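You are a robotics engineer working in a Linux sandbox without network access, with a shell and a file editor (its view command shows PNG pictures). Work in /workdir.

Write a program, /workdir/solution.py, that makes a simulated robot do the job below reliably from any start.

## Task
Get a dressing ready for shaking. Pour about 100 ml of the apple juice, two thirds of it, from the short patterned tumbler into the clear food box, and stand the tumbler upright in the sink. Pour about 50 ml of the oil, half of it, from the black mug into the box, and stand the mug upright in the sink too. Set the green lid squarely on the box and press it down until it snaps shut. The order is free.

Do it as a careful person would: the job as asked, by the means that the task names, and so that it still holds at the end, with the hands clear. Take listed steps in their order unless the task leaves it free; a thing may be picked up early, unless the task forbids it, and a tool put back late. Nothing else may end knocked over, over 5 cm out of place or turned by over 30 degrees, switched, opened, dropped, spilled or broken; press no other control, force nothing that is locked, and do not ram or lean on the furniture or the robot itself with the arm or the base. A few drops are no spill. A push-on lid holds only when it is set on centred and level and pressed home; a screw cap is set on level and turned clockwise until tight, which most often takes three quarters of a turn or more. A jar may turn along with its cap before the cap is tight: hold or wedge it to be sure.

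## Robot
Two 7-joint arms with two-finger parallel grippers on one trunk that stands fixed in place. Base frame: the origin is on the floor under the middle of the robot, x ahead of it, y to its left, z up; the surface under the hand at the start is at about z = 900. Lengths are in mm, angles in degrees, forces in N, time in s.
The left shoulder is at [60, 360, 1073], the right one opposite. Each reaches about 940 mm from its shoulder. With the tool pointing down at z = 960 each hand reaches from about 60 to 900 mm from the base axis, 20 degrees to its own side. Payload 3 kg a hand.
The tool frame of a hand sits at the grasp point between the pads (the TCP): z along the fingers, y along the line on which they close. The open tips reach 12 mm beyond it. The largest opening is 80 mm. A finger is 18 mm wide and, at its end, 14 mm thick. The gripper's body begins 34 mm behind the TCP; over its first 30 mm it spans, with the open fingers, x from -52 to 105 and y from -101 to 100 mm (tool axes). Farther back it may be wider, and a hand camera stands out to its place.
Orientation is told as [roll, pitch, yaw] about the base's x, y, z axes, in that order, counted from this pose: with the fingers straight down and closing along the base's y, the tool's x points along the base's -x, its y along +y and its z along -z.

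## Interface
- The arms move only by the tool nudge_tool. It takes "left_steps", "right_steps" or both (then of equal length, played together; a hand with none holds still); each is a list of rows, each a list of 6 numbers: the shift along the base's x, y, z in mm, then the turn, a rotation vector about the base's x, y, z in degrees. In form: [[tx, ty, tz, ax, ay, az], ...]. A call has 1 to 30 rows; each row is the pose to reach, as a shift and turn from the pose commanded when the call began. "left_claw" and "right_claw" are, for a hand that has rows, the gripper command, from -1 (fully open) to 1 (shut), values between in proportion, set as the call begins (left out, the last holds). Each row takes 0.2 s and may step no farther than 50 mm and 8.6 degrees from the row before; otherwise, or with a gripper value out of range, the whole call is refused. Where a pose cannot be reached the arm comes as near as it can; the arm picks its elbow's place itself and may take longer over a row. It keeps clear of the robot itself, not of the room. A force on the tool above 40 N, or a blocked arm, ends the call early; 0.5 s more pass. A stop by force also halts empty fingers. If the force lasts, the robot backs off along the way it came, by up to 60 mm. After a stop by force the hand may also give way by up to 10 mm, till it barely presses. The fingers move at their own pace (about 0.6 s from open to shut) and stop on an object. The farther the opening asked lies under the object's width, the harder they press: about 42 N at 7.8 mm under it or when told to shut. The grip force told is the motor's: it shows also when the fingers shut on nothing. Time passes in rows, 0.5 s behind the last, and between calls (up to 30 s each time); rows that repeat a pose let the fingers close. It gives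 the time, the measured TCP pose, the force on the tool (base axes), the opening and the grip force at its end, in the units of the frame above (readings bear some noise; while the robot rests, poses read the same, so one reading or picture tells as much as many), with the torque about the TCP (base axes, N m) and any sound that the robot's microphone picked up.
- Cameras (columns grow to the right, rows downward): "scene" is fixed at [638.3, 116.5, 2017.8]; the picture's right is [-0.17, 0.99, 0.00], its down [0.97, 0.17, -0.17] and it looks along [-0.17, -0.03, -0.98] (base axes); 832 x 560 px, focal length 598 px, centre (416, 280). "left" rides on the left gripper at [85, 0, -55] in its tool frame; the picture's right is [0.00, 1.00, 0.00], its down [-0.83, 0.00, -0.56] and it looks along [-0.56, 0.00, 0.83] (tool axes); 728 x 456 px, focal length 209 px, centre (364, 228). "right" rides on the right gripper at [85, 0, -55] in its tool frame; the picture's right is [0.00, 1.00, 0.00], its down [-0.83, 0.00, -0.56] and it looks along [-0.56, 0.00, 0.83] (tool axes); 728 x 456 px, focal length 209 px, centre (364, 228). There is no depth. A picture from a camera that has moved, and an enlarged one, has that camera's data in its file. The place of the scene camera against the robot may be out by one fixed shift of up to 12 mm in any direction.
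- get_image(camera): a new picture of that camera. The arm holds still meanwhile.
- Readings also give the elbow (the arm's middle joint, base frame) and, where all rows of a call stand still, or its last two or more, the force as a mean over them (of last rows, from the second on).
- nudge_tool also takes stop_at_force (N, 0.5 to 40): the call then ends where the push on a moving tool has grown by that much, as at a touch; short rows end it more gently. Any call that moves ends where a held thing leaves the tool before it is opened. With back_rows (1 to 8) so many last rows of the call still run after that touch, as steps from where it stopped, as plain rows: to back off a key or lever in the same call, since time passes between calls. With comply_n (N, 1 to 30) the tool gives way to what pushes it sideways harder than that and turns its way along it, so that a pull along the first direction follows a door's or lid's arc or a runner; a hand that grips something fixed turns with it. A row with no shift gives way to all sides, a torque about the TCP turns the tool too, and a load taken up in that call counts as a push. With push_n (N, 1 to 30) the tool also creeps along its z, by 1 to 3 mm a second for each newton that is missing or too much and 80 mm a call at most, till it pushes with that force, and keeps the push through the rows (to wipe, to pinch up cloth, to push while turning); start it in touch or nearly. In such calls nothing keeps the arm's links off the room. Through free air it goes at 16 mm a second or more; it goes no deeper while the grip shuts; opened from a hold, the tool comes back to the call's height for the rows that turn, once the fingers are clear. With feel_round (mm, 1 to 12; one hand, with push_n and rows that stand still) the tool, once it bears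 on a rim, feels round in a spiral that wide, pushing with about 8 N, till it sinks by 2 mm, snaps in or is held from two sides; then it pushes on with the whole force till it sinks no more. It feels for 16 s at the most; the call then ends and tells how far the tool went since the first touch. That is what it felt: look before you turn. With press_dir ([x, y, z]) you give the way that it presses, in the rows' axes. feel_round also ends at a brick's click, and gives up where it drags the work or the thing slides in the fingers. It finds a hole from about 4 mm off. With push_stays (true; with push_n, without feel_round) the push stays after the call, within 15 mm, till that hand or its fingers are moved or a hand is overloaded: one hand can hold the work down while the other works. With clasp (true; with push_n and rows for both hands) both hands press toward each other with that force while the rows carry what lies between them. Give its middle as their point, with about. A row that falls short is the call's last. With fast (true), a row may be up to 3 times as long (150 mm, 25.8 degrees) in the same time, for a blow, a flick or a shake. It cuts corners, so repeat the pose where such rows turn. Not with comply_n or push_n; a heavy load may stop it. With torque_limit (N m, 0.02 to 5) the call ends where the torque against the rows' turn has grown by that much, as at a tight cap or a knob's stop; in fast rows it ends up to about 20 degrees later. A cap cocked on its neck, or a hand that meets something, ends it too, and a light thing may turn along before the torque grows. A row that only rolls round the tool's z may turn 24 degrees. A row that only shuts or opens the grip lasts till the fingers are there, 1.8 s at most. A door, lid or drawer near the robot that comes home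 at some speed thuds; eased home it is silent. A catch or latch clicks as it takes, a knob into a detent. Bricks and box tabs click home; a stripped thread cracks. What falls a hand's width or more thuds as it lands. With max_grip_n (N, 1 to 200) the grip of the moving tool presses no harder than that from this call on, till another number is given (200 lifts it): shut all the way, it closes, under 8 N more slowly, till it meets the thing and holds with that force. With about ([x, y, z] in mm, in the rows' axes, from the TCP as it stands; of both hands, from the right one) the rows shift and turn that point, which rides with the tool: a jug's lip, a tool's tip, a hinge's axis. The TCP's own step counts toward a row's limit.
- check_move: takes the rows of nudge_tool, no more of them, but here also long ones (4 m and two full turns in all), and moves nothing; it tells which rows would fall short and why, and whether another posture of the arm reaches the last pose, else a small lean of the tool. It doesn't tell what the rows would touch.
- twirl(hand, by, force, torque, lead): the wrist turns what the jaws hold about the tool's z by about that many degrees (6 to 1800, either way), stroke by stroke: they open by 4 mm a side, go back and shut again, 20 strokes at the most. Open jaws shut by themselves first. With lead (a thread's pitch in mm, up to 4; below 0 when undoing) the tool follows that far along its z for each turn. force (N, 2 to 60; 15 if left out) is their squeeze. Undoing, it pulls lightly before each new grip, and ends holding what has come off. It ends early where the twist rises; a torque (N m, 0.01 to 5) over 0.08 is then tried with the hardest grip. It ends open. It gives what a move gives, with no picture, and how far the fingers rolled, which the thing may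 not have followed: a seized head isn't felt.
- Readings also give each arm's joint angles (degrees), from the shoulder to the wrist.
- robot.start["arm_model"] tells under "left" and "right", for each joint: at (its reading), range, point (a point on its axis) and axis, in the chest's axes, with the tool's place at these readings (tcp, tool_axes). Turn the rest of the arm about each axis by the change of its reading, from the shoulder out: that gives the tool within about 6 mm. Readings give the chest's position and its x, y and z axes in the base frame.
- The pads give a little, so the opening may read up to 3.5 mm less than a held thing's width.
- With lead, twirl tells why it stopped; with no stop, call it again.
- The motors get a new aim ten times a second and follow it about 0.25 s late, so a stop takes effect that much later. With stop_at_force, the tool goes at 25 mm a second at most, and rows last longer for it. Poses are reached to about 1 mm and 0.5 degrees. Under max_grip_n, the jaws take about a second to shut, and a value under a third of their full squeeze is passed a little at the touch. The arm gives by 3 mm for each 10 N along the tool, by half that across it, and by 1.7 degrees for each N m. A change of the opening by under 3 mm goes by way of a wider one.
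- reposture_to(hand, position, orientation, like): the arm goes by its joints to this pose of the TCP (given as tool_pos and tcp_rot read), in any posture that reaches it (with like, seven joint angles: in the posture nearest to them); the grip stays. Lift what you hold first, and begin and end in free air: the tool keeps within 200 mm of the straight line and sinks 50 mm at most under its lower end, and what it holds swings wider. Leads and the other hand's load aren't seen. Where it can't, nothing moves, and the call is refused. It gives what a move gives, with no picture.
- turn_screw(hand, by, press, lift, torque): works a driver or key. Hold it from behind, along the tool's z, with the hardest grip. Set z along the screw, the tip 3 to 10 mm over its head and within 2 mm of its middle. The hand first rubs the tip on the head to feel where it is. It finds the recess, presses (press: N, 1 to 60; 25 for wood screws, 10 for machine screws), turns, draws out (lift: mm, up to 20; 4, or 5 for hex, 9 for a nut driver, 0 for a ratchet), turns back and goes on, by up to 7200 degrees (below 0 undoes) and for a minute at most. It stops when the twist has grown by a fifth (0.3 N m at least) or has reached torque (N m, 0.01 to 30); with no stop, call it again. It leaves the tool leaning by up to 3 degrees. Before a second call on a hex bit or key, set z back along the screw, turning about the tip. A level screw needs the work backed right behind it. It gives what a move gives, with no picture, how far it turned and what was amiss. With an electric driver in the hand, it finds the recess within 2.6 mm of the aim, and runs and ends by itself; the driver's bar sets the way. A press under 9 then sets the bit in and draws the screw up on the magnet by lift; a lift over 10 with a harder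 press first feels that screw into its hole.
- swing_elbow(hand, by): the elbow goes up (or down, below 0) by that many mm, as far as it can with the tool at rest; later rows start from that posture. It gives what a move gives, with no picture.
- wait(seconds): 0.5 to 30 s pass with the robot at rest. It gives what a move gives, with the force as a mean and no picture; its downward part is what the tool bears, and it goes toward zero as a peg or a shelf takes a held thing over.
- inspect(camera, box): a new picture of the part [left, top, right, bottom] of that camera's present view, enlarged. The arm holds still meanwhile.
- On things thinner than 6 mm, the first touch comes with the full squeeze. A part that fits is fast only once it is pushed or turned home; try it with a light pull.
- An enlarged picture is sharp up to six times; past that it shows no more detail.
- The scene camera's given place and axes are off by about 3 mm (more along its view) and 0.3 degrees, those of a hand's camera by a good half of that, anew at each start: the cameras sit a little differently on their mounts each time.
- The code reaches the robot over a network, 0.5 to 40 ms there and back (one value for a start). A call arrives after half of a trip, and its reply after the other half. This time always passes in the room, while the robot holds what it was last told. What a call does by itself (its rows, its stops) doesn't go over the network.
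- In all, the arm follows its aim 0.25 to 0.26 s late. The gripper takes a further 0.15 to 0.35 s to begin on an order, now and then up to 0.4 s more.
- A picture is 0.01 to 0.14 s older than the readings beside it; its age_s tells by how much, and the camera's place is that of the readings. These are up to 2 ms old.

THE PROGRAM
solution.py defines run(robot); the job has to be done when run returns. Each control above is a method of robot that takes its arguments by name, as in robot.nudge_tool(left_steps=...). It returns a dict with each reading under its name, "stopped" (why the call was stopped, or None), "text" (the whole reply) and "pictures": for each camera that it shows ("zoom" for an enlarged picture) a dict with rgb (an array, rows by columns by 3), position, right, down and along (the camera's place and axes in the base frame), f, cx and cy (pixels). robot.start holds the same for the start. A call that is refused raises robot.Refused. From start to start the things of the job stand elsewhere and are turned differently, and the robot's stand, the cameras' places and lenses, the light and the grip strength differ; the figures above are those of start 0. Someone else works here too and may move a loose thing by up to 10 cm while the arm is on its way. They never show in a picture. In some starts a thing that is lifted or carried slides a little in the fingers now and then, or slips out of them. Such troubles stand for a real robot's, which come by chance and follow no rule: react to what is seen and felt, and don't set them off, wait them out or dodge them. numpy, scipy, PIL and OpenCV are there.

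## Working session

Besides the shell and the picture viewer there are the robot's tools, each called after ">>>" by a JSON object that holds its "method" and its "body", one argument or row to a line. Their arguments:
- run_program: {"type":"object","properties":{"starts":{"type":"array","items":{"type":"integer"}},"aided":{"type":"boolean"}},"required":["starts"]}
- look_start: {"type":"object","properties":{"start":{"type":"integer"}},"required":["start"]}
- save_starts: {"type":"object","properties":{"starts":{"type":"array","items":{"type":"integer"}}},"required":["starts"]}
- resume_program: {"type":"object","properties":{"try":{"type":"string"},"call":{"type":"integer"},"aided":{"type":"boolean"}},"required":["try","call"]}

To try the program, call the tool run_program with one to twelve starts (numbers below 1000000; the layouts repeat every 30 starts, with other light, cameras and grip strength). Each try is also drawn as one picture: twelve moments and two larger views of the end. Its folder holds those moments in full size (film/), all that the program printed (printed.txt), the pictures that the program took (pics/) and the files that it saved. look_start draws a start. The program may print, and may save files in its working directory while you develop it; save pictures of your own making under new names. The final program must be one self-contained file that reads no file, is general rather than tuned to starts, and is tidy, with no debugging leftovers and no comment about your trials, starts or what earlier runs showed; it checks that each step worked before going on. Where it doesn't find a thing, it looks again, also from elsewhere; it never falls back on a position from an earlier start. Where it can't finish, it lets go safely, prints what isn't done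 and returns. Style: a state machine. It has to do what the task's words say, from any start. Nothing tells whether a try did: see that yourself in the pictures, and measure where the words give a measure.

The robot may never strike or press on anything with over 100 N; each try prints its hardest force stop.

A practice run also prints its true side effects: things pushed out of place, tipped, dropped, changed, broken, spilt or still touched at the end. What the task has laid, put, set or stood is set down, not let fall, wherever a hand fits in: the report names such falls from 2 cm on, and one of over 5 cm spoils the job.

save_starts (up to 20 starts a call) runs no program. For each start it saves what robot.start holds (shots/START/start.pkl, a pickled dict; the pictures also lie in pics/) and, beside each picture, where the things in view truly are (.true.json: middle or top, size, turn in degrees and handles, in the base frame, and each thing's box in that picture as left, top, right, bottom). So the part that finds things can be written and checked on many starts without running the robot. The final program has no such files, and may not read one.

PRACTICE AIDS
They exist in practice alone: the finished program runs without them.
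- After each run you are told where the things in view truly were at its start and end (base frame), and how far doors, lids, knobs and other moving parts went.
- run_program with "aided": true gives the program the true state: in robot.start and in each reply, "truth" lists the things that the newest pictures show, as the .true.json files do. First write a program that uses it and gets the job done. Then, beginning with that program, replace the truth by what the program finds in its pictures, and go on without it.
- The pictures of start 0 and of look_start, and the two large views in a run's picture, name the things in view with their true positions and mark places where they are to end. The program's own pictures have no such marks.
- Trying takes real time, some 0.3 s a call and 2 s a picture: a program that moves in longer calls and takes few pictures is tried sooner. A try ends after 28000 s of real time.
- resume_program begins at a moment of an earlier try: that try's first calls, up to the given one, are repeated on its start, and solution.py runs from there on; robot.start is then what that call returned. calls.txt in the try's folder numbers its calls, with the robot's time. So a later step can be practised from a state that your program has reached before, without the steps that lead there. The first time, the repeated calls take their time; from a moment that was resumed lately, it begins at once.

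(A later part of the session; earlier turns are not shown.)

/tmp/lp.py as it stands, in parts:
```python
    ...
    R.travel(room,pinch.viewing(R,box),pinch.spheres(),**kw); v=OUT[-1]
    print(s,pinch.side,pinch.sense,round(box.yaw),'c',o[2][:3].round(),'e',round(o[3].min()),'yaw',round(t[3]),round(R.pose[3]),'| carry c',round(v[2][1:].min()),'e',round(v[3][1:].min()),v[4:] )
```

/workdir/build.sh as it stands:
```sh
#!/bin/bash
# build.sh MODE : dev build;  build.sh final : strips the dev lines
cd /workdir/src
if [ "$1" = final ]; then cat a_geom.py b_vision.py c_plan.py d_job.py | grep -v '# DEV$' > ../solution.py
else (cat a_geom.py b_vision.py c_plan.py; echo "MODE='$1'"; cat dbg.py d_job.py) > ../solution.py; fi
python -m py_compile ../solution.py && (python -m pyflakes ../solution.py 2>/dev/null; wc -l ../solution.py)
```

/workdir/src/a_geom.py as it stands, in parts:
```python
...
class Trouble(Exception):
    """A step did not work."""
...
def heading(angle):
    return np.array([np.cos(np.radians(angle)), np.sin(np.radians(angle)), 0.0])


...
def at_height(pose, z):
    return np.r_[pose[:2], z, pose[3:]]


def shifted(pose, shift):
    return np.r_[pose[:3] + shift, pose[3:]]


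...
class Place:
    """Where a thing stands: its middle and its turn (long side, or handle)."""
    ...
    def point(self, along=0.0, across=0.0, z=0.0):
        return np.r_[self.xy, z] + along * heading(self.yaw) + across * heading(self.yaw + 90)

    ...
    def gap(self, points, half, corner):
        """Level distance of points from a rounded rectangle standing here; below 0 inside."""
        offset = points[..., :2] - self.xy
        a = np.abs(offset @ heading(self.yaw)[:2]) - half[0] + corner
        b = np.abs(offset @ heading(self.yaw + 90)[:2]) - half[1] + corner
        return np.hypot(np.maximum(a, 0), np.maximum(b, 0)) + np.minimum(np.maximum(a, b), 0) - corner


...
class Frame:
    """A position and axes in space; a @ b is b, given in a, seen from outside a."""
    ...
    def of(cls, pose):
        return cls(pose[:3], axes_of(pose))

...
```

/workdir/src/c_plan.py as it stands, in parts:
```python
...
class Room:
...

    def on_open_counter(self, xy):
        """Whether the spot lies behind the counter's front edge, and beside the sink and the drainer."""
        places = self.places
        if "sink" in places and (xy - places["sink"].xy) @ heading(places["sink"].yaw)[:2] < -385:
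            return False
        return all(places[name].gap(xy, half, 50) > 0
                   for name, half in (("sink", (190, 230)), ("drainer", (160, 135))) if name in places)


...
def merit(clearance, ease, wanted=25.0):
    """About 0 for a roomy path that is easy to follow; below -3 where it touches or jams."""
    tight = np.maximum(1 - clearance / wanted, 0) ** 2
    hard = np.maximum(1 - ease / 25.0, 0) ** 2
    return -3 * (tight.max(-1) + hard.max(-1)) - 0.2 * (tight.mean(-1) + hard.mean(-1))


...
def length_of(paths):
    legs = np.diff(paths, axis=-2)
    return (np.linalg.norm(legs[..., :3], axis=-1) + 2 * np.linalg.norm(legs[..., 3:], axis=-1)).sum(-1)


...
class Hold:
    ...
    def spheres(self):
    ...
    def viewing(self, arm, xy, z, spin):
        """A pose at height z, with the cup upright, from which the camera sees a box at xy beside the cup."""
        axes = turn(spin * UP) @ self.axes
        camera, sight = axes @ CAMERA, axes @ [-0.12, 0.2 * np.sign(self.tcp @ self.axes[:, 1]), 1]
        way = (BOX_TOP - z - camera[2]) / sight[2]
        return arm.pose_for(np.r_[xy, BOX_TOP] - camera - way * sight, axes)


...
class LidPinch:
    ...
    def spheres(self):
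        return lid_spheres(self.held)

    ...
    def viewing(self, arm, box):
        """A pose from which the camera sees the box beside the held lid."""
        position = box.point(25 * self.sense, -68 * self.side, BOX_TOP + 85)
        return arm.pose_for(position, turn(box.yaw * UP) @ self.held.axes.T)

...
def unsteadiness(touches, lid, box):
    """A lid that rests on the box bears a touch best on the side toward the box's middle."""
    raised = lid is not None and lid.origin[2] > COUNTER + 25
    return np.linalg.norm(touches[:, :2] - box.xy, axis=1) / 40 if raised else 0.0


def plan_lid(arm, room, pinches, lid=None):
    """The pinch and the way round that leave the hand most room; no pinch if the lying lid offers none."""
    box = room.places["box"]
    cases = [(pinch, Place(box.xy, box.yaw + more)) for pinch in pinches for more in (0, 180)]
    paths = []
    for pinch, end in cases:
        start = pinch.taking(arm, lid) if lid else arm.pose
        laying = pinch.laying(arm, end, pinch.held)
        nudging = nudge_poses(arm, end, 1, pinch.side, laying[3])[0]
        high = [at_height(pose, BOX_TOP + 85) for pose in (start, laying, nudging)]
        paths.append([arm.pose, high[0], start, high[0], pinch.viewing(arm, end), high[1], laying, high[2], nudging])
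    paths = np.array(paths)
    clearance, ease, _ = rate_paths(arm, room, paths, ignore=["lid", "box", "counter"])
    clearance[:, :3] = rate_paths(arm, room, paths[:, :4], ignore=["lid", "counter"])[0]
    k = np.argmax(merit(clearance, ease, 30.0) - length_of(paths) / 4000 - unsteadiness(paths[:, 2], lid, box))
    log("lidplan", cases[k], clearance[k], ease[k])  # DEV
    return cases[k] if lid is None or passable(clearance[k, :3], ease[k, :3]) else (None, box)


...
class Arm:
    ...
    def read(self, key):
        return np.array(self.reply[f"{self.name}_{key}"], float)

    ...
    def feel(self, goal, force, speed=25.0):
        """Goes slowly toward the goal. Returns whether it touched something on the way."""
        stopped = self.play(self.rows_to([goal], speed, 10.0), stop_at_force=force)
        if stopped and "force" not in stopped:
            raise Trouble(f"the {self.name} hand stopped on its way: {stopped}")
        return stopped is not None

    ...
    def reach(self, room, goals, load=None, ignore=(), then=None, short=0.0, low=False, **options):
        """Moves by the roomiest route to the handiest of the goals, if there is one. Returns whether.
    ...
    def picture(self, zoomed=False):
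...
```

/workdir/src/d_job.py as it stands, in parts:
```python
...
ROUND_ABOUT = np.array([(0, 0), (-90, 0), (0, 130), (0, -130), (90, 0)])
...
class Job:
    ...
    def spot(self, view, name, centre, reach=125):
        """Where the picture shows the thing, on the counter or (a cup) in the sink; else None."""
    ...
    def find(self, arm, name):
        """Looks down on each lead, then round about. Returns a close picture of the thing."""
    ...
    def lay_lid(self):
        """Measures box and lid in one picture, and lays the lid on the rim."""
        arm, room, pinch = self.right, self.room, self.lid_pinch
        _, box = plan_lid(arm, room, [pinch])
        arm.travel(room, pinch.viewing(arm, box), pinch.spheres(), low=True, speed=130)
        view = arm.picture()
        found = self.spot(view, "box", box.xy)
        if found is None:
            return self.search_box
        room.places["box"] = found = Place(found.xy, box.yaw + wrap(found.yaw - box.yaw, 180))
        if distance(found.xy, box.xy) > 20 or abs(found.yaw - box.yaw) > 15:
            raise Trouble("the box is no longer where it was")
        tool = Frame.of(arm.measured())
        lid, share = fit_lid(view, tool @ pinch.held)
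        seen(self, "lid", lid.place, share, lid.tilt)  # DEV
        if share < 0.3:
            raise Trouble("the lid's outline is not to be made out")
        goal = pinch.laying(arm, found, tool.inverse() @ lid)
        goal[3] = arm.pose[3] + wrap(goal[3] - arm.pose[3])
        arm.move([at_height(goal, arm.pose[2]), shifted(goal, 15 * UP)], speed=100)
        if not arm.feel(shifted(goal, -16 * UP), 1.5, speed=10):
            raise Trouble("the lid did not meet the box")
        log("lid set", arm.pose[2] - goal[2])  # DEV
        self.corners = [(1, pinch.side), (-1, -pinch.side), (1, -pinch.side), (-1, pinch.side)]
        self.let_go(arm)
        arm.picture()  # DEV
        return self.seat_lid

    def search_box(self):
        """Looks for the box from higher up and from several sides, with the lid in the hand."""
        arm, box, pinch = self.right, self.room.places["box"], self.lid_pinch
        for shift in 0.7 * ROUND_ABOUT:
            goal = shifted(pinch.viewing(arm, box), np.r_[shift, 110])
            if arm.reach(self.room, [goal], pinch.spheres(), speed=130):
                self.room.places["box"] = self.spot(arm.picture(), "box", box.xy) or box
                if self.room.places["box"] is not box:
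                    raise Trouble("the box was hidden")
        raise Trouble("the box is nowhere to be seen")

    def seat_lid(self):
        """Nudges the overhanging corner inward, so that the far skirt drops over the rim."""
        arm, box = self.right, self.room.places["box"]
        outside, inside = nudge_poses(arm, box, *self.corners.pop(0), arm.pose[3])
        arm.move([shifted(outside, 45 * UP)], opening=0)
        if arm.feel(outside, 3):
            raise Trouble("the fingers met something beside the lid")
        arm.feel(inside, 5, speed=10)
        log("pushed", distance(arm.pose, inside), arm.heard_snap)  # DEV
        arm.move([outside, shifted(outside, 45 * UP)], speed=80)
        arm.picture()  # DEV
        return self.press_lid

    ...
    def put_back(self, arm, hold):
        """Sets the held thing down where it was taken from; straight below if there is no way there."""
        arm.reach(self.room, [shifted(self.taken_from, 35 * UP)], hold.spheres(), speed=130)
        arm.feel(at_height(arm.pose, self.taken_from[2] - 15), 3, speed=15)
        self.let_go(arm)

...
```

```bash
cd /workdir; python - <<'E'
p='src/c_plan.py'; s=open(p).read()
s=s.replace('''    def on_open_counter(self, xy):
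        """Whether the spot lies behind the counter's front edge, and beside the sink and the drainer."""
        places = self.places
        if "sink" in places and (xy - places["sink"].xy) @ heading(places["sink"].yaw)[:2] < -385:
            return False
        return all(places[name].gap(xy, half, 50) > 0
                   for name, half in (("sink", (190, 230)), ("drainer", (160, 135))) if name in places)
''','''    def behind_edge(self, xy):
        """How far a spot lies behind the counter's front edge."""
        sink = self.places.get("sink")
        return (xy - sink.xy) @ heading(sink.yaw)[:2] + 385 if sink else np.inf

    def on_open_counter(self, xy):
        return self.behind_edge(xy) > 0 and all(
            self.places[name].gap(xy, half, 50) > 0
            for name, half in (("sink", (190, 230)), ("drainer", (160, 135))) if name in self.places)
''')
s=s.replace('''    k = np.argmax(merit(clearance, ease, 30.0) - length_of(paths) / 4000 - unsteadiness(paths[:, 2], lid, box))
''','''    scores = merit(clearance, ease, 30.0) - length_of(paths) / 4000 - unsteadiness(paths[:, 2], lid, box)
    for k, (pinch, _) in enumerate(cases):  # the lid is best held over the counter, not over the floor
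        scores[k] += min(room.behind_edge((Frame.of(paths[k, 4]) @ pinch.held).origin[:2]) - 100, 0) / 60
    k = np.argmax(scores)
''')
open(p,'w').write(s)
p='src/d_job.py'; s=open(p).read()
s=s.replace('''"""Looks for the box from higher up and from several sides, with the lid in the hand."""''','''"""Looks for the box from several sides, with the lid in the hand."""''')
s=s.replace('''        for shift in 0.7 * ROUND_ABOUT:
            goal = shifted(pinch.viewing(arm, box), np.r_[shift, 110])
            if arm.reach(self.room, [goal], pinch.spheres(), speed=130):
                self.room.places["box"] = self.spot(arm.picture(), "box", box.xy) or box
                if self.room.places["box"] is not box:
                    raise Trouble("the box was hidden")
''','''        for along, across in ((0, -70), (60, -20), (-60, -20), (0, 60)):
            elsewhere = Place(box.point(along, across * pinch.side)[:2], box.yaw)
            if arm.reach(self.room, [pinch.viewing(arm, elsewhere)], pinch.spheres(), low=True, speed=130):
                found = self.spot(arm.picture(), "box", box.xy)
                if found:
                    self.room.places["box"] = found
                    raise Trouble("the box was hidden")
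''')
s=s.replace('''        _, box = plan_lid(arm, room, [pinch])
        arm.travel''','''        _, box = plan_lid(arm, room, [pinch])
        room.places["box"] = box
        arm.travel''')
open(p,'w').write(s)
E
sed -i "s/print(s,pinch.side/print(s,'edge',round(room.behind_edge((Frame.of(R.pose)@pinch.held).origin[:2])),'box',round(room.behind_edge(box.xy)),pinch.side/" /tmp/lp.py; python /tmp/lp.py | cut -c1-130
```

```text
0 edge 201 box 141 -1 -1 199 c [137.  30.  45.] e 15 yaw 90 19 | carry c 50 e 22 (np.float64(1025.0),)
1 edge 87 box 198 1 -1 -90 c [100.  13.  16.] e 18 yaw 90 90 | carry c 35 e 22 (np.float64(1025.0),)
2 edge 359 box 246 -1 -1 266 c [142.  30.  45.] e 16 yaw 90 86 | carry c 31 e 25 (np.float64(1025.0),)
3 edge 179 box 91 1 1 38 c [100.  13.  16.] e 23 yaw -90 38 | carry c 55 e 33 (np.float64(1025.0),)
4 edge 165 box 51 1 1 80 c [100.  13.  16.] e 13 yaw -90 80 | carry c 48 e 23 (np.float64(1025.0),)
5 edge 246 box 169 -1 -1 -150 c [142.  30.  45.] e 17 yaw 90 30 | carry c 36 e 24 (np.float64(1025.0),)
6 edge 255 box 144 -1 -1 -90 c [142.  30.  45.] e 14 yaw 90 90 | carry c 38 e 21 (np.float64(1025.0),)
7 edge 83 box 108 1 -1 0 c [100.  13.  16.] e 21 yaw 90 180 | carry c 60 e 24 (np.float64(1025.0),)
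8 edge 124 box 150 1 1 -26 c [100.  13.  16.] e 17 yaw -90 -26 | carry c 43 e 19 (np.float64(1025.0),)
9 edge 255 box 144 1 1 90 c [100.  13.  16.] e 13 yaw -90 90 | carry c 35 e 23 (np.float64(1025.0),)
10 edge 132 box 175 1 1 325 c [100.  13.  16.] e 17 yaw -90 -35 | carry c 56 e 19 (np.float64(1025.0),)
11 edge 201 box 138 -1 -1 -159 c [130.  30.  45.] e 8 yaw 90 21 | carry c 49 e 17 (np.float64(1025.0),)
12 edge 117 box 155 1 -1 -148 c [100.  13.  16.] e 16 yaw 90 32 | carry c 37 e 34 (np.float64(1025.0),)
13 edge 159 box 123 -1 -1 -174 c [139.  30.  45.] e 14 yaw 90 6 | carry c 53 e 21 (np.float64(1025.0),)
14 edge 118 box 93 1 1 0 c [100.  13.  16.] e 14 yaw -90 0 | carry c 40 e 14 (np.float64(1025.0),)
15 edge 84 box 197 1 -1 276 c [100.  13.  16.] e 26 yaw 90 96 | carry c 36 e 29 (np.float64(1025.0),)
16 edge 169 box 180 1 -1 198 c [100.  13.  16.] e 20 yaw 90 18 | carry c 39 e 34 (np.float64(1025.0),)
17 edge 221 box 212 1 -1 188 c [100.  13.  16.] e 25 yaw 90 8 | carry c 39 e 35 (np.float64(1025.0),)
18 edge 125 box 104 1 1 -2 c [100.  13.  16.] e 21 yaw -90 -2 | carry c 60 e 27 (np.float64(1025.0),)
19 edge 213 box 196 1 1 159 c [100.  13.  16.] e 12 yaw -90 159 | carry c 36 e 23 (np.float64(1025.0),)
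20 edge 123 box 92 -1 -1 -177 c [142.  30.  45.] e 16 yaw 90 3 | carry c 56 e 23 (np.float64(1025.0),)
21 edge 279 box 195 -1 -1 215 c [130.  30.  45.] e 17 yaw 90 35 | carry c 33 e 25 (np.float64(1025.0),)
22 edge 96 box 166 1 -1 335 c [100.  13.  16.] e 28 yaw 90 155 | carry c 54 e 28 (np.float64(1025.0),)
23 edge 218 box 172 1 1 11 c [100.  13.  16.] e 26 yaw -90 11 | carry c 42 e 31 (np.float64(1025.0),)
24 edge 261 box 152 1 1 94 c [100.  13.  16.] e 21 yaw -90 94 | carry c 34 e 32 (np.float64(1025.0),)
25 edge 155 box 113 -1 -1 -171 c [142.  30.  45.] e 14 yaw 90 9 | carry c 57 e 21 (np.float64(1025.0),)
26 edge 159 box 123 1 1 6 c [100.  13.  16.] e 17 yaw -90 6 | carry c 58 e 18 (np.float64(1025.0),)
27 edge 141 box 90 -1 -1 321 c [135.  30.  45.] e 14 yaw 90 141 | carry c 36 e 20 (np.float64(1025.0),)
28 edge 232 box 186 -1 -1 191 c [139.  30.  45.] e 23 yaw 90 11 | carry c 37 e 30 (np.float64(1025.0),)
29 edge 241 box 197 1 1 10 c [100.  13.  16.] e 17 yaw -90 10 | carry c 38 e 23 (np.float64(1025.0),)
```

```bash
cd /workdir; ./build.sh lid_moved
```

```text
1640 ../solution.py
```

>>> {"method": "run_program", "body": {
  "starts": [2,5,9,4,24],
  "aided": true
}}

```text
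start 2: the program ran to its end; ended at 140 s after 118 calls; force stops 0; side effects: none; picture: runs/047_start2/film.png
truly, at the start (base frame, mm): patterned tumbler middle [752.0, 109.0, 946.0], turned -78.0 degrees; food box middle [582.0, -79.0, 930.0], turned 86.0 degrees; sink bowl top [721.0, 458.0, 750.0], turned -90.0 degrees; mug middle [377.0, 363.0, 941.0], turned 124.0 degrees; table fork middle [549.0, 212.0, 907.0], turned -17.0 degrees; beer bottle middle [676.0, 174.0, 1004.0], turned -90.0 degrees; lid middle [490.0, -271.0, 913.0], turned -90.0 degrees; dish brush middle [589.0, 125.0, 922.0], turned -24.0 degrees; dish drainer middle [798.0, -127.0, 950.0], turned -90.0 degrees; sink plug middle [465.0, 680.0, 913.0], turned -90.0 degrees; tall glass middle [810.0, 175.0, 964.0], turned -82.0 degrees
truly, at the end (base frame, mm): patterned tumbler middle [752.0, 109.0, 946.0], turned -78.0 degrees; food box middle [582.0, -79.0, 930.0], turned 86.0 degrees; sink bowl top [721.0, 458.0, 750.0], turned -90.0 degrees; mug middle [377.0, 363.0, 941.0], turned 124.0 degrees; table fork middle [549.0, 212.0, 907.0], turned -17.0 degrees; sink plug middle [465.0, 680.0, 913.0], turned -90.0 degrees; beer bottle middle [676.0, 174.0, 1004.0], turned -90.0 degrees
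truly, parts that move: relief valve slides from 0 (shut) to 8 (open) mm: -0 at the start, -0 to -0 on the way, -0 at the end; sprayer plunger slides from 0 (shut) to 85 (open) mm: 0 at the start, 0 to 0 on the way, 0 at the end; soap pump slides from 0 (shut) to 11 (open) mm: -0 at the start, -0 to -0 on the way, -0 at the end
search_box: the box is nowhere to be seen
search_box: the box is nowhere to be seen
search_box: the box is nowhere to be seen
search_box: the box is nowhere to be seen
search_box: the box is nowhere to be seen
search_box: the box is nowhere to be seen
search_box: the box is nowhere to be seen
Not done: snap the lid on

start 5: the program ran to its end; ended at 83 s after 45 calls; force stops 0; side effects: none; picture: runs/047_start5/film.png
truly, at the start (base frame, mm): patterned tumbler middle [752.0, 109.0, 946.0], turned -78.0 degrees; food box middle [505.0, -72.0, 930.0], turned -150.0 degrees; sink bowl top [721.0, 458.0, 750.0], turned -90.0 degrees; mug middle [464.0, 457.0, 941.0], turned -150.0 degrees; beer bottle middle [676.0, 174.0, 1004.0], turned -90.0 degrees; table fork middle [549.0, 212.0, 907.0], turned -17.0 degrees; dish brush middle [589.0, 125.0, 922.0], turned -24.0 degrees; lid middle [490.0, -271.0, 913.0], turned -90.0 degrees; tall glass middle [810.0, 175.0, 964.0], turned -82.0 degrees
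truly, at the end (base frame, mm): patterned tumbler middle [752.0, 109.0, 946.0], turned -78.0 degrees; food box middle [506.0, -71.0, 930.0], turned -150.0 degrees; sink bowl top [721.0, 458.0, 750.0], turned -90.0 degrees; mug middle [464.0, 457.0, 941.0], turned -150.0 degrees; table fork middle [549.0, 212.0, 907.0], turned -17.0 degrees; sink plug middle [465.0, 680.0, 913.0], turned -90.0 degrees; beer bottle middle [676.0, 174.0, 1004.0], turned -90.0 degrees
truly, parts that move: relief valve slides from 0 (shut) to 8 (open) mm: -0 at the start, -0 to -0 on the way, -0 at the end; sprayer plunger slides from 0 (shut) to 85 (open) mm: 0 at the start, 0 to 0 on the way, 0 at the end; thumb lever turns from 0 (shut) to 14 (open) degrees: -0 at the start, -0 to -0 on the way, -0 at the end
search_box: the box was hidden
All done.

start 9: the program ran to its end; ended at 91 s after 48 calls; force stops 0; side effects: none; picture: runs/047_start9/film.png
truly, at the start (base frame, mm): patterned tumbler middle [652.0, 9.0, 946.0], turned -78.0 degrees; food box middle [380.0, -150.0, 930.0], turned -90.0 degrees; sink bowl top [621.0, 358.0, 750.0], turned -90.0 degrees; mug middle [336.0, 368.0, 941.0], turned -131.0 degrees; mixer tap spout middle [829.0, 478.0, 1170.0], turned to 24.0 degrees (shut 0.0, open 60.0); beer bottle middle [576.0, 74.0, 1004.0], turned -90.0 degrees; dish drainer middle [698.0, -227.0, 950.0], turned -90.0 degrees; dish brush middle [489.0, 25.0, 922.0], turned -24.0 degrees; lid middle [390.0, -371.0, 913.0], turned -90.0 degrees; soap pump middle [868.0, 127.0, 1056.0], slid to -0.0 (shut 0.0, open 11.0); tall glass middle [710.0, 75.0, 964.0], turned -82.0 degrees; chequered chopping board middle [927.0, 291.0, 1072.0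], turned -90.0 degrees; table fork middle [449.0, 112.0, 907.0], turned -17.0 degrees; pump collar middle [872.0, 130.0, 973.0], turned -86.0 degrees; tall glass middle [810.0, 78.0, 964.0], turned -65.0 degrees
truly, at the end (base frame, mm): patterned tumbler middle [652.0, 9.0, 946.0], turned -78.0 degrees; food box middle [382.0, -148.0, 930.0], turned -89.0 degrees; sink bowl top [621.0, 358.0, 750.0], turned -90.0 degrees; mug middle [336.0, 368.0, 941.0], turned -131.0 degrees; sink plug middle [365.0, 580.0, 913.0], turned -90.0 degrees; mixer tap spout middle [829.0, 478.0, 1170.0], turned to 24.0 degrees (shut 0.0, open 60.0); spoon middle [375.0, 750.0, 909.0], turned -78.0 degrees; relief valve middle [628.0, -613.0, 960.0], slid to -0.0 (shut 0.0, open 8.0); beer bottle middle [576.0, 74.0, 1004.0], turned -90.0 degrees; sprayer plunger middle [615.0, -629.0, 928.0], slid to 0.0 (shut 0.0, open 85.0)
truly, parts that move: mixer tap spout turns from 0 (shut) to 60 (open) degrees: 24 at the start, 24 to 24 on the way, 24 at the end; soap pump slides from 0 (shut) to 11 (open) mm: -0 at the start, -0 to -0 on the way, -0 at the end; relief valve slides from 0 (shut) to 8 (open) mm: -0 at the start, -0 to -0 on the way, -0 at the end; sprayer plunger slides from 0 (shut) to 85 (open) mm: 0 at the start, 0 to 0 on the way, 0 at the end; thumb lever turns from 0 (shut) to 14 (open) degrees: -0 at the start, -0 to -0 on the way, -0 at the end
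search_box: the box was hidden
All done.

start 4: the program ran to its end; ended at 208 s after 142 calls; force stops 0; side effects: none; picture: runs/047_start4/film.png
truly, at the start (base frame, mm): patterned tumbler middle [652.0, 109.0, 946.0], turned -78.0 degrees; food box middle [287.0, -76.0, 930.0], turned 80.0 degrees; sink bowl top [621.0, 458.0, 750.0], turned -90.0 degrees; mug middle [371.0, 403.0, 941.0], turned -7.0 degrees; beer bottle middle [576.0, 174.0, 1004.0], turned -90.0 degrees; dish drainer middle [698.0, -127.0, 950.0], turned -90.0 degrees; mixer tap spout middle [829.0, 578.0, 1170.0], turned to 24.0 degrees (shut 0.0, open 60.0); dish brush middle [489.0, 125.0, 922.0], turned -24.0 degrees; table fork middle [449.0, 212.0, 907.0], turned -17.0 degrees; tall glass middle [710.0, 175.0, 964.0], turned -82.0 degrees; lid middle [390.0, -271.0, 913.0], turned -90.0 degrees; soap pump middle [868.0, 227.0, 1056.0], slid to -0.0 (shut 0.0, open 11.0)
truly, at the end (base frame, mm): patterned tumbler middle [652.0, 109.0, 946.0], turned -78.0 degrees; food box middle [286.0, -76.0, 930.0], turned 80.0 degrees; sink bowl top [621.0, 458.0, 750.0], turned -90.0 degrees; mug middle [371.0, 403.0, 941.0], turned -7.0 degrees; beer bottle middle [576.0, 174.0, 1004.0], turned -90.0 degrees; table fork middle [449.0, 212.0, 907.0], turned -17.0 degrees; mixer tap spout middle [829.0, 578.0, 1170.0], turned to 24.0 degrees (shut 0.0, open 60.0); sink plug middle [365.0, 680.0, 913.0], turned -90.0 degrees; funnel middle [605.0, -665.0, 962.0], turned -90.0 degrees; tall glass middle [710.0, 175.0, 964.0], turned -82.0 degrees
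truly, parts that move: mixer tap spout turns from 0 (shut) to 60 (open) degrees: 24 at the start, 24 to 24 on the way, 24 at the end; soap pump slides from 0 (shut) to 11 (open) mm: -0 at the start, -0 to -0 on the way, -0 at the end; relief valve slides from 0 (shut) to 8 (open) mm: -0 at the start, -0 to -0 on the way, -0 at the end; sprayer plunger slides from 0 (shut) to 85 (open) mm: 0 at the start, 0 to 0 on the way, 0 at the end; thumb lever turns from 0 (shut) to 14 (open) degrees: -0 at the start, -0 to -0 on the way, -0 at the end
lay_lid: the right hand stopped on its way: stopped in row 9 (right hand): the held thing left the tool; the commanded pose is now the measured one
search_box: the right hand stopped on its way: stopped in row 6 (right hand): the held thing left the tool; the commanded pose is now the measured one
search_box: the box is nowhere to be seen
search_box: the box is nowhere to be seen
search_box: the right hand stopped on its way: stopped in row 5 (right hand): the held thing left the tool; the commanded pose is now the measured one
lay_lid: the right hand stopped on its way: stopped in row 10 (right hand): the held thing left the tool; the commanded pose is now the measured one
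search_box: the box is nowhere to be seen
recover_lid: the right hand stopped on its way: stopped in row 13 (right hand): the held thing left the tool; the commanded pose is now the measured one
Not done: snap the lid on

start 24: the program ran to its end; ended at 85 s after 47 calls; force stops 0; side effects: none; picture: runs/047_start24/film.png
truly, at the start (base frame, mm): patterned tumbler middle [702.0, 59.0, 946.0], turned -78.0 degrees; food box middle [438.0, -133.0, 930.0], turned 94.0 degrees; sink bowl top [671.0, 408.0, 750.0], turned -90.0 degrees; mug middle [372.0, 424.0, 941.0], turned 99.0 degrees; beer bottle middle [626.0, 124.0, 1004.0], turned -90.0 degrees; dish drainer middle [748.0, -177.0, 950.0], turned -90.0 degrees; lid middle [440.0, -321.0, 913.0], turned -90.0 degrees; table fork middle [499.0, 162.0, 907.0], turned -17.0 degrees; tall glass middle [760.0, 125.0, 964.0], turned -82.0 degrees; mixer tap spout middle [879.0, 528.0, 1170.0], turned to 24.0 degrees (shut 0.0, open 60.0); dish brush middle [539.0, 75.0, 922.0], turned -24.0 degrees; soap pump middle [918.0, 177.0, 1056.0], slid to -0.0 (shut 0.0, open 11.0)
truly, at the end (base frame, mm): patterned tumbler middle [702.0, 59.0, 946.0], turned -78.0 degrees; food box middle [441.0, -137.0, 930.0], turned 93.0 degrees; sink bowl top [671.0, 408.0, 750.0], turned -90.0 degrees; mug middle [372.0, 424.0, 941.0], turned 99.0 degrees; sink plug middle [415.0, 630.0, 913.0], turned -90.0 degrees; table fork middle [499.0, 162.0, 907.0], turned -17.0 degrees; beer bottle middle [626.0, 124.0, 1004.0], turned -90.0 degrees; mixer tap spout middle [879.0, 528.0, 1170.0], turned to 24.0 degrees (shut 0.0, open 60.0)
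truly, parts that move: mixer tap spout turns from 0 (shut) to 60 (open) degrees: 24 at the start, 24 to 24 on the way, 24 at the end; soap pump slides from 0 (shut) to 11 (open) mm: -0 at the start, -0 to -0 on the way, -0 at the end; relief valve slides from 0 (shut) to 8 (open) mm: -0 at the start, -0 to -0 on the way, -0 at the end; sprayer plunger slides from 0 (shut) to 85 (open) mm: 0 at the start, 0 to 0 on the way, 0 at the end; thumb lever turns from 0 (shut) to 14 (open) degrees: -0 at the start, -0 to -0 on the way, -0 at the end
search_box: the box was hidden
All done.
```

```bash
cd /workdir; for d in runs/02[89]_start* runs/030_start* runs/036_start* runs/046_start*; do echo "$(basename $d) $(grep INHAND $d/log.txt | sed 's/ *INHAND //; s/patterned tumbler/T/; s/mug/M/; s/tilt //' | tr -s ' ' | tr '\n' '|')"; done | cut -c1-220
```

```text
028_start6 
028_start7 
028_start8 
028_start9 
029_start10 T [ -7. -36.4 25.2] 1|M [ 16.1 -42.7 11.2] 1|
029_start11 T [ -7. -36.3 28.4] 3|M [14.7 29.7 21.8] 1|
029_start12 T [ -6.4 -35.6 28.3] 3|M [-13.1 -27.6 23.1] 3|
029_start13 T [-6.7 35.8 25.3] 0|M [17. 36.3 13.1] 1|
029_start14 T [ -7.2 -35.8 24.9] 1|T [ -7. -36.7 24.5] 56|T [ -6.9 -36.1 25.1] 2|T [ -7. -36.4 24.4] 57|T [ -7.1 -36.8 24.5] 2|T [ -6.6 -36.1 24.2] 57|T [ -6.9 -36.5 23.8] 2|T [ -7.4 -36.6 23.9] 57|T [ -5.8 -35.4 25.7] 3
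029_start15 T [-4.3 35.7 26.6] 0|M [-13.4 27.5 12.6] 1|
029_start17 T [-7.6 35.4 29.8] 1|M [-15.8 31.5 15. ] 1|
029_start18 T [ -7.5 -36.5 24.7] 1|M [-15.7 43.4 12.5] 0|
030_start14 T [-0.2 36.4 25.2] 2|M [-19.5 29.4 12.2] 1|
030_start19 T [ 0.4 36.4 25.7] 2|M [15.6 30. 13.5] 1|
030_start20 T [-6.3 36.6 24.2] 2|M [15.3 30.2 11.8] 1|
030_start21 T [-7. 36.3 25.1] 1|M [-14.2 -28. 12.2] 1|
030_start22 T [ -6.1 -36.6 24. ] 2|M [ 17.2 -42.5 13.2] 1|
030_start23 T [-7. 36.1 31.6] 5|M [17. 41.3 14.5] 2|
030_start24 T [-7.3 35.9 25.4] 1|M [-16.4 37.3 11.9] 1|
030_start25 T [-6.8 35.6 26.6] 2|M [16.8 40.7 13.2] 1|
030_start26 T [ -7. -36. 25.2] 1|M [ 7.3 26.5 22. ] 1|
030_start4 T [ -7. -35.8 24.7] 2|M [15.2 32.3 21.9] 2|
036_start27 T [-4.2 35.4 27. ] 0|T [-4.3 35.9 26.3] 25|M [ 16.9 -42.2 11.5] 1|M [ 16.4 -42.1 11.8] 25|
036_start28 T [-7.5 36.3 25. ] 2|T [-6.8 36.1 25.1] 24|M [ 15.3 -43.8 12.7] 1|M [ 15.6 -43.9 12.4] 25|
036_start29 T [ -6.7 -35.8 25. ] 2|T [ -7.5 -36.1 25. ] 24|M [15.8 42.9 13.5] 1|M [16.2 43.7 13.4] 25|
036_start30 T [-7.4 35.4 25.2] 1|T [-6.1 36.7 25.1] 24|M [-16.6 41.3 12.1] 1|M [-16.4 40.8 11.9] 25|
036_start31 T [-0. 36.9 46.3] 1|T [ 0.1 36.5 46.1] 23|M [-16.5 38.1 11.9] 1|M [-16.7 38.3 12.7] 25|
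036_start33 T [-7. 35.6 24.3] 1|T [-6. 36.6 23.9] 23|M [16.6 42. 13. ] 1|M [16.6 41.1 13.5] 25|
036_start35 T [-6.7 36.5 25.1] 2|T [-6.7 36.4 25.4] 23|M [ 16.8 -41.4 12.3] 1|M [ 17.4 -41.3 12.1] 25|
036_start41 T [-3.7 35.4 27.9] 3|M [-17.8 27.3 14. ] 1|M [-18.1 27.7 13.8] 26|
036_start43 T [-7.3 36.1 26.4] 1|T [-8. 36.2 27. ] 24|M [17. 37.3 13. ] 1|M [16.7 38. 12.3] 25|
036_start44 T [ 0.1 36.6 28.4] 2|T [-0.6 36.3 34.3] 23|M [-19.9 32.4 17.1] 4|M [-20.2 32.6 17.3] 23|
036_start49 T [ -6.9 -35.7 24.6] 2|T [ -7.2 -36.5 24.8] 24|M [16.9 41.5 12.4] 1|M [16.2 41.6 13. ] 25|
036_start52 T [ -7. -35.7 24.8] 2|T [ -6.7 -36.5 24.9] 24|M [ 16.6 -41.9 12.3] 1|M [ 16.8 -41.3 12. ] 25|
046_start12 T [-12.6 -32.7 38.7] 3|T [-12.1 -33.1 38.3] 3|T [-10.6 -35.9 37.1] 25|M [12.7 26.8 14. ] 3|M [13. 26.5 13.7] 3|M [13.8 26.7 13.4] 24|
046_start2 T [-6.2 36.6 23.9] 2|T [-6.2 36.3 23.8] 24|M [-16.7 32.4 11.2] 1|M [-16.5 32.6 11.7] 1|M [-16.5 32.2 11.6] 26|
046_start22 T [ -6.7 -36.5 25. ] 2|T [ -7.7 -36.2 24.6] 24|M [ 16.5 -42.2 12.2] 1|M [ 16.6 -42.5 11.6] 0|M [ 16.9 -42.3 11.9] 25|
046_start5 T [-6.3 36. 24.9] 2|T [-7.3 35.7 25.3] 1|T [-6.2 36.3 25. ] 23|M [ 16.7 -41.6 12.8] 1|M [ 16.5 -42.5 13.1] 1|M [ 17.1 -41.9 12.9] 25|
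```

```bash
cd /workdir; grep -E "^==|NOTE|CORRUPT|seen .* box|lid width|travel" runs/047_start4/log.txt | cut -c1-150 | sed -n '8,70p'; grep -E "^==|NOTE|CORRUPT|seen .* box|lid width|travel" runs/047_start2/log.txt | cut -c1-150 | sed -n '10,30p'
```

```text
travel [ 361.5 -300.5 1089.2    0.     0.    20. ] [315.1 262.5 149.4 149.4] [58.5 37.7 30.2 30.2] 1280.0
travel [ 450.3 -270.2 1089.2   -0.     0.    20. ] [149.4 149.4 136.2 136.2] [30.2 31.1 38.3 45.2] 1089.25
travel [ 346.4 -273.1  989.3   90.2   -4.    -2.7] [138.2 164.2 166.4  74.9] [45.5 17.8 16.4  3.1] 1110.0
lid width 10.8 LidPinch(side=1, sense=1)
== lay_lid 36.7
CORRUPT box [-37.2  87.4]
travel [ 321.2   23.6 1046.    80.     0.     0. ] [35.3 72.6 60.3 60.3] [ 2.4  8.2 20.2 37.4] 1025.0
  NOTE t 39.1 [] stopped in row 9 (right hand): the held thing left the tool; the commanded pose is now the [ 337.  -172.6 1031.8]
== recover_lid 39.1
== take_lid 43.9
travel [ 337.  -111.5 1089.2   90.     0.    20. ] [170.8 155.9 131.4 129.5] [22.1 30.2 38.  36.6] 1160.0
travel [ 360.7 -195.5 1089.2   90.     0.    20. ] [129.5 131.8 149.4 149.4] [36.6 33.  30.1 30.1] 1089.25
travel [ 402.9 -248.7  989.3  105.1    4.    -2.7] [172.6 133.9  92.7  65.1] [30.1 24.  21.8 18.9] 1089.25
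lid width 10.9 LidPinch(side=-1, sense=1)
== lay_lid 59.5
travel [ 312.5  -25.7 1046.   260.     0.     0. ] [34.7 85.7 60.3 60.3] [17.4 22.  24.7 27.3] 1025.0
   seen 12 box [254.9 -23.2] 79.2 score 0.17 900.0 err [-32.1  52.8  -0.8]
   seen 12 box [206.1 -58.3] 79.5 score 0.17 900.0 err [-80.9  17.7  -0.5]
== search_box 65.2
travel [ 381.4  -37.8 1046.   260.     0.     0. ] [60.3 62.  79.4 79.4] [27.2 23.1 18.9 18.9] 1046.0
   seen 13 box [289.7 -74.6] 81.0 score 0.25 900.0 err [2.7 1.4 1. ]
   seen 13 box [296.3 -33. ] 80.7 score 0.19 900.0 err [ 9.3 43.   0.7]
travel [ 321.7  -88.2 1046.   260.     0.     0. ] [79.4 82.6 69.7 69.7] [19.1 19.6 22.7 24.9] 1046.0
  NOTE t 69.5 [] stopped in row 6 (right hand): the held thing left the tool; the commanded pose is now the [ 326.   -85.5 1045.9]
== recover_lid 69.5
== take_lid 74.2
travel [ 273.1  -55.  1089.2  150.     0.    20. ] [131.1 126.2  48.7  48.9] [23.3 24.7 24.2 26.7] 1110.0
travel [ 331.7  -62.5 1089.2  150.     0.    20. ] [50.2 52.9 74.9 95.1] [26.7 26.9 28.3 29.7] 1089.25
travel [427.5 -97.2 989.3  79.5   4.    2.7] [ 95.5 102.4  81.1  49.1] [29.8 30.8 36.5 34.6] 1089.25
lid width 10.8 LidPinch(side=1, sense=-1)
== lay_lid 93.4
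travel [ 312.5  -25.7 1046.   260.     0.     0. ] [31.5 38.  45.  60.3] [33.1 20.2 18.4 18.4] 1025.0
   seen 19 box [254.  -24.1] 80.1 score 0.17 900.0 err [-33.   51.9   0.1]
   seen 19 box [206.1 -58.6] 79.5 score 0.17 900.0 err [-80.9  17.4  -0.5]
== search_box 100.7
travel [ 381.4  -37.8 1046.   260.     0.     0. ] [60.3 62.  79.4 79.4] [18.7 14.2  9.3  9.3] 1046.0
   seen 20 box [289.7 -74.6] 81.0 score 0.24 900.0 err [2.7 1.4 1. ]
   seen 20 box [301.  -25.5] 75.9 score 0.15 900.0 err [14.  50.5 -4.1]
travel [ 342.6   30.  1046.   260.     0.     0. ] [79.4 81.5 69.7 69.7] [ 9.   9.3 11.3 12.6] 1046.0
   seen 21 box [290.3 -72.5] 80.7 score 0.22 900.0 err [3.3 3.5 0.7]
   seen 21 box [286.1  40.9] 77.4 score 0.14 900.0 err [ -0.9 116.9  -2.6]
travel [ 321.7  -88.2 1046.   260.     0.     0. ] [69.7 69.7 69.7 69.7] [12.3 12.9 16.  16.5] 1046.0
   seen 22 box [288.8 -76.1] 79.5 score 0.26 900.0 err [ 1.8 -0.1 -0.5]
   seen 22 box [330.2 -50.2] 165.9 score 0.17 900.0 err [43.2 25.8 85.9]
travel [ 253.4  -15.2 1046.   260.     0.     0. ] [69.7 55.6 55.3 55.3] [16.9 17.5 22.1 25.8] 1046.0
   seen 23 box [182.3   7.5] 90.0 score 0.19 900.0 err [-104.7   83.5   10. ]
   seen 23 box [169.2 -47. ] 74.4 score 0.13 900.0 err [-117.8   29.    -5.6]
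== recover_lid 109.3
== lay_lid 110.9
travel [ 312.5  -25.7 1046.   260.     0.     0. ] [55.3 55.3 55.3 60.3] [26.2 22.6 18.8 18.8] 1046.0
   seen 26 box [253.4 -25.9] 80.1 score 0.18 900.0 err [-33.6  50.1   0.1]
   seen 26 box [206.1 -58.6] 79.5 score 0.17 900.0 err [-80.9  17.4  -0.5]
== search_box 112.5
travel [ 381.4  -37.8 1046.   260.     0.     0. ] [60.3 62.  79.4 79.4] [18.6 14.1  9.2  9.2] 1046.0
   seen 27 box [289.1 -74.6] 81.0 score 0.25 900.0 err [2.1 1.4 1. ]
   seen 27 box [296.8 -28.5] 80.1 score 0.17 900.0 err [ 9.8 47.5  0.1]
travel [ 342.6   30.  1046.   260.     0.     0. ] [79.4 81.5 69.7 69.7] [ 9.   9.2 11.2 12.5] 1046.0
   seen 28 box [290.3 -71.9] 80.7 score 0.22 900.0 err [3.3 4.1 0.7]
   seen 28 box [285.9  40.9] 81.0 score 0.16 900.0 err [ -1.1 116.9   1. ]
travel [ 321.7  -88.2 1046.   260.     0.     0. ] [69.7 69.7 69.7 69.7] [12.9 13.5 16.7 17.2] 1046.0
   seen 29 box [288.8 -76.1] 78.9 score 0.26 900.0 err [ 1.8 -0.1 -1.1]
   seen 29 box [330.2 -50.2] 165.9 score 0.17 900.0 err [43.2 25.8 85.9]
travel [ 253.4  -15.2 1046.   260.     0.     0. ] [69.7 55.6 55.3 55.3] [17.2 17.9 22.5 26.1] 1046.0
travel [ 446.2 -274.4  989.3   90.2   -4.    -2.7] [121.  120.4 110.6  74.9] [64.3 40.1 20.7 18. ] 1089.25
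lid width 11.0 LidPinch(side=1, sense=1)
== lay_lid 36.2
CORRUPT box [-94.9   4.4]
travel [ 538.2  -28.6 1046.   110.9    0.     0. ] [21.  41.6 35.6 38.3] [16.7 22.5 40.2 60.6] 1025.0
   seen 7 box [580.3 -97.7] 87.3 score 0.16 900.0 err [ -1.7 -18.7   1.3]
   seen 7 box [366.3  -4.2] 88.5 score 0.14 900.0 err [-215.7   74.8    2.5]
== search_box 39.8
travel [ 603.7   -3.7 1046.   110.9    0.     0. ] [38.3 38.3 38.3 38.3] [60.6 61.6 55.7 55.7] 1046.0
   seen 8 box [581.2 -79.4] 85.5 score 0.27 900.0 err [-0.8 -0.4 -0.5]
   seen 8 box [ 577.6 -128.8] 85.8 score 0.18 900.0 err [ -4.4 -49.8  -0.2]
travel [ 535.6   34.6 1046.   110.9    0.     0. ] [38.3 38.3 38.3 38.3] [55.7 56.2 59.5 61.9] 1046.0
   seen 9 box [581.2 -80.6] 86.7 score 0.16 900.0 err [-0.8 -1.6  0.7]
   seen 9 box [584.5 -30.4] 85.2 score 0.14 900.0 err [ 2.5 48.6 -0.8]
travel [ 578.3  -77.5 1046.   110.9    0.     0. ] [38.3 38.3 38.3 38.3] [62.  62.4 62.5 62.5] 1046.0
   seen 10 box [582.4 -79.8] 86.4 score 0.31 900.0 err [ 0.4 -0.8  0.4]
   seen 10 box [ 616.1 -117.3] -3.0 score 0.23 900.0 err [ 34.1 -38.3 -89. ]
travel [ 482.2  -50.  1046.   110.9    0.     0. ] [38.3 38.3 38.4 55.2] [62.5 55.  48.6 48.6] 1046.0
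   seen 11 box [435.1 -44. ] 90.6 score 0.16 900.0 err [-146.9   35.     4.6]
   seen 11 box [ 586.9 -147.3] 19.8 score 0.13 900.0 err [  4.9 -68.3 -66.2]
== recover_lid 48.6
```

```bash
cd /workdir; python - <<'E'
p='src/d_job.py'; s=open(p).read()
a=s.index('    def search_box('); b=s.index('    def seat_lid(')
s=s[:a]+'''    def search_box(self):
        """Puts the lid back, which frees the camera's view, and looks for the box from above."""
        self.put_back(self.right, self.lid_pinch)
        self.leads["box"] = [self.room.places["box"].xy]
        self.find(self.right, "box")
        raise Trouble("the box was not to be seen beside the lid")

'''+s[b:]
s=s.replace('''        room.places["box"] = box
        arm.travel''','''        arm.travel''')
s=s.replace("hold.spheres(), speed=130)\n        arm.feel(at_height(arm.pose, self.taken_from","hold.spheres(), low=True, speed=130)\n        arm.feel(at_height(arm.pose, self.taken_from")
open(p,'w').write(s)
E
./build.sh lid_moved
```

```text
1634 ../solution.py
```

>>> {"method": "run_program", "body": {
  "starts": [2,4,14],
  "aided": true
}}

```text
start 2: the program ran to its end; ended at 112 s after 60 calls; force stops 0; side effects: none; picture: runs/048_start2/film.png
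truly, at the start (base frame, mm): patterned tumbler middle [752.0, 109.0, 946.0], turned -78.0 degrees; food box middle [582.0, -79.0, 930.0], turned 86.0 degrees; sink bowl top [721.0, 458.0, 750.0], turned -90.0 degrees; mug middle [377.0, 363.0, 941.0], turned 124.0 degrees; table fork middle [549.0, 212.0, 907.0], turned -17.0 degrees; beer bottle middle [676.0, 174.0, 1004.0], turned -90.0 degrees; lid middle [490.0, -271.0, 913.0], turned -90.0 degrees; dish brush middle [589.0, 125.0, 922.0], turned -24.0 degrees; dish drainer middle [798.0, -127.0, 950.0], turned -90.0 degrees; sink plug middle [465.0, 680.0, 913.0], turned -90.0 degrees; tall glass middle [810.0, 175.0, 964.0], turned -82.0 degrees
truly, at the end (base frame, mm): patterned tumbler middle [752.0, 109.0, 946.0], turned -78.0 degrees; food box middle [584.0, -84.0, 930.0], turned 85.0 degrees; sink bowl top [721.0, 458.0, 750.0], turned -90.0 degrees; mug middle [377.0, 363.0, 941.0], turned 124.0 degrees; table fork middle [549.0, 212.0, 907.0], turned -17.0 degrees; sink plug middle [465.0, 680.0, 913.0], turned -90.0 degrees; beer bottle middle [676.0, 174.0, 1004.0], turned -90.0 degrees
truly, parts that move: relief valve slides from 0 (shut) to 8 (open) mm: -0 at the start, -0 to -0 on the way, -0 at the end; sprayer plunger slides from 0 (shut) to 85 (open) mm: 0 at the start, 0 to 0 on the way, 0 at the end; soap pump slides from 0 (shut) to 11 (open) mm: -0 at the start, -0 to -0 on the way, -0 at the end
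search_box: the box was not to be seen beside the lid
All done.

start 4: the program ran to its end; ended at 115 s after 60 calls; force stops 0; side effects: none; picture: runs/048_start4/film.png
truly, at the start (base frame, mm): patterned tumbler middle [652.0, 109.0, 946.0], turned -78.0 degrees; food box middle [287.0, -76.0, 930.0], turned 80.0 degrees; sink bowl top [621.0, 458.0, 750.0], turned -90.0 degrees; mug middle [371.0, 403.0, 941.0], turned -7.0 degrees; beer bottle middle [576.0, 174.0, 1004.0], turned -90.0 degrees; dish drainer middle [698.0, -127.0, 950.0], turned -90.0 degrees; mixer tap spout middle [829.0, 578.0, 1170.0], turned to 24.0 degrees (shut 0.0, open 60.0); dish brush middle [489.0, 125.0, 922.0], turned -24.0 degrees; table fork middle [449.0, 212.0, 907.0], turned -17.0 degrees; tall glass middle [710.0, 175.0, 964.0], turned -82.0 degrees; lid middle [390.0, -271.0, 913.0], turned -90.0 degrees; soap pump middle [868.0, 227.0, 1056.0], slid to -0.0 (shut 0.0, open 11.0)
truly, at the end (base frame, mm): patterned tumbler middle [652.0, 109.0, 946.0], turned -78.0 degrees; food box middle [289.0, -79.0, 930.0], turned 80.0 degrees; sink bowl top [621.0, 458.0, 750.0], turned -90.0 degrees; mug middle [371.0, 403.0, 941.0], turned -7.0 degrees; beer bottle middle [576.0, 174.0, 1004.0], turned -90.0 degrees; table fork middle [449.0, 212.0, 907.0], turned -17.0 degrees; mixer tap spout middle [829.0, 578.0, 1170.0], turned to 24.0 degrees (shut 0.0, open 60.0); sink plug middle [365.0, 680.0, 913.0], turned -90.0 degrees; funnel middle [605.0, -665.0, 962.0], turned -90.0 degrees; tall glass middle [710.0, 175.0, 964.0], turned -82.0 degrees
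truly, parts that move: mixer tap spout turns from 0 (shut) to 60 (open) degrees: 24 at the start, 24 to 24 on the way, 24 at the end; soap pump slides from 0 (shut) to 11 (open) mm: -0 at the start, -0 to -0 on the way, -0 at the end; relief valve slides from 0 (shut) to 8 (open) mm: -0 at the start, -0 to -0 on the way, -0 at the end; sprayer plunger slides from 0 (shut) to 85 (open) mm: 0 at the start, 0 to 0 on the way, 0 at the end; thumb lever turns from 0 (shut) to 14 (open) degrees: -0 at the start, -0 to -0 on the way, -0 at the end
search_box: the box was not to be seen beside the lid
All done.

start 14: the program ran to its end; ended at 77 s after 41 calls; force stops 0; side effects: none; picture: runs/048_start14/film.png
truly, at the start (base frame, mm): patterned tumbler middle [652.0, 59.0, 946.0], turned -78.0 degrees; food box middle [329.0, -173.0, 930.0], turned 0.0 degrees; sink bowl top [621.0, 408.0, 750.0], turned -90.0 degrees; mug middle [325.0, 323.0, 941.0], turned -3.0 degrees; beer bottle middle [576.0, 124.0, 1004.0], turned -90.0 degrees; tall glass middle [710.0, 125.0, 964.0], turned -82.0 degrees; soap pump middle [868.0, 177.0, 1056.0], slid to -0.0 (shut 0.0, open 11.0); dish drainer middle [698.0, -177.0, 950.0], turned -90.0 degrees; table fork middle [449.0, 162.0, 907.0], turned -17.0 degrees; pump collar middle [872.0, 180.0, 973.0], turned -86.0 degrees; mixer tap spout middle [829.0, 528.0, 1170.0], turned to 24.0 degrees (shut 0.0, open 60.0); tall glass middle [810.0, 128.0, 964.0], turned -65.0 degrees; dish brush middle [489.0, 75.0, 922.0], turned -24.0 degrees; lid middle [390.0, -321.0, 913.0], turned -90.0 degrees; chequered chopping board middle [927.0, 341.0, 1072.0], turned -90.0 degrees; soap dispenser middle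 [872.0, 180.0, 965.0], turned -86.0 degrees
truly, at the end (base frame, mm): patterned tumbler middle [652.0, 59.0, 946.0], turned -78.0 degrees; food box middle [327.0, -171.0, 930.0], turned 1.0 degrees; sink bowl top [621.0, 408.0, 750.0], turned -90.0 degrees; mug middle [325.0, 323.0, 941.0], turned -3.0 degrees; sink plug middle [365.0, 630.0, 913.0], turned -90.0 degrees; mixer tap spout middle [829.0, 528.0, 1170.0], turned to 24.0 degrees (shut 0.0, open 60.0); beer bottle middle [576.0, 124.0, 1004.0], turned -90.0 degrees; table fork middle [449.0, 162.0, 907.0], turned -17.0 degrees; funnel middle [605.0, -715.0, 962.0], turned -90.0 degrees
truly, parts that move: soap pump slides from 0 (shut) to 11 (open) mm: -0 at the start, -0 to -0 on the way, -0 at the end; mixer tap spout turns from 0 (shut) to 60 (open) degrees: 24 at the start, 24 to 24 on the way, 24 at the end; relief valve slides from 0 (shut) to 8 (open) mm: -0 at the start, -0 to -0 on the way, -0 at the end; sprayer plunger slides from 0 (shut) to 85 (open) mm: 0 at the start, 0 to 0 on the way, 0 at the end; dishwasher program dial turns from 0 (shut) to 240 (open) degrees: 0 at the start, 0 to 0 on the way, 0 at the end
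lay_lid: the box is no longer where it was
All done.
```

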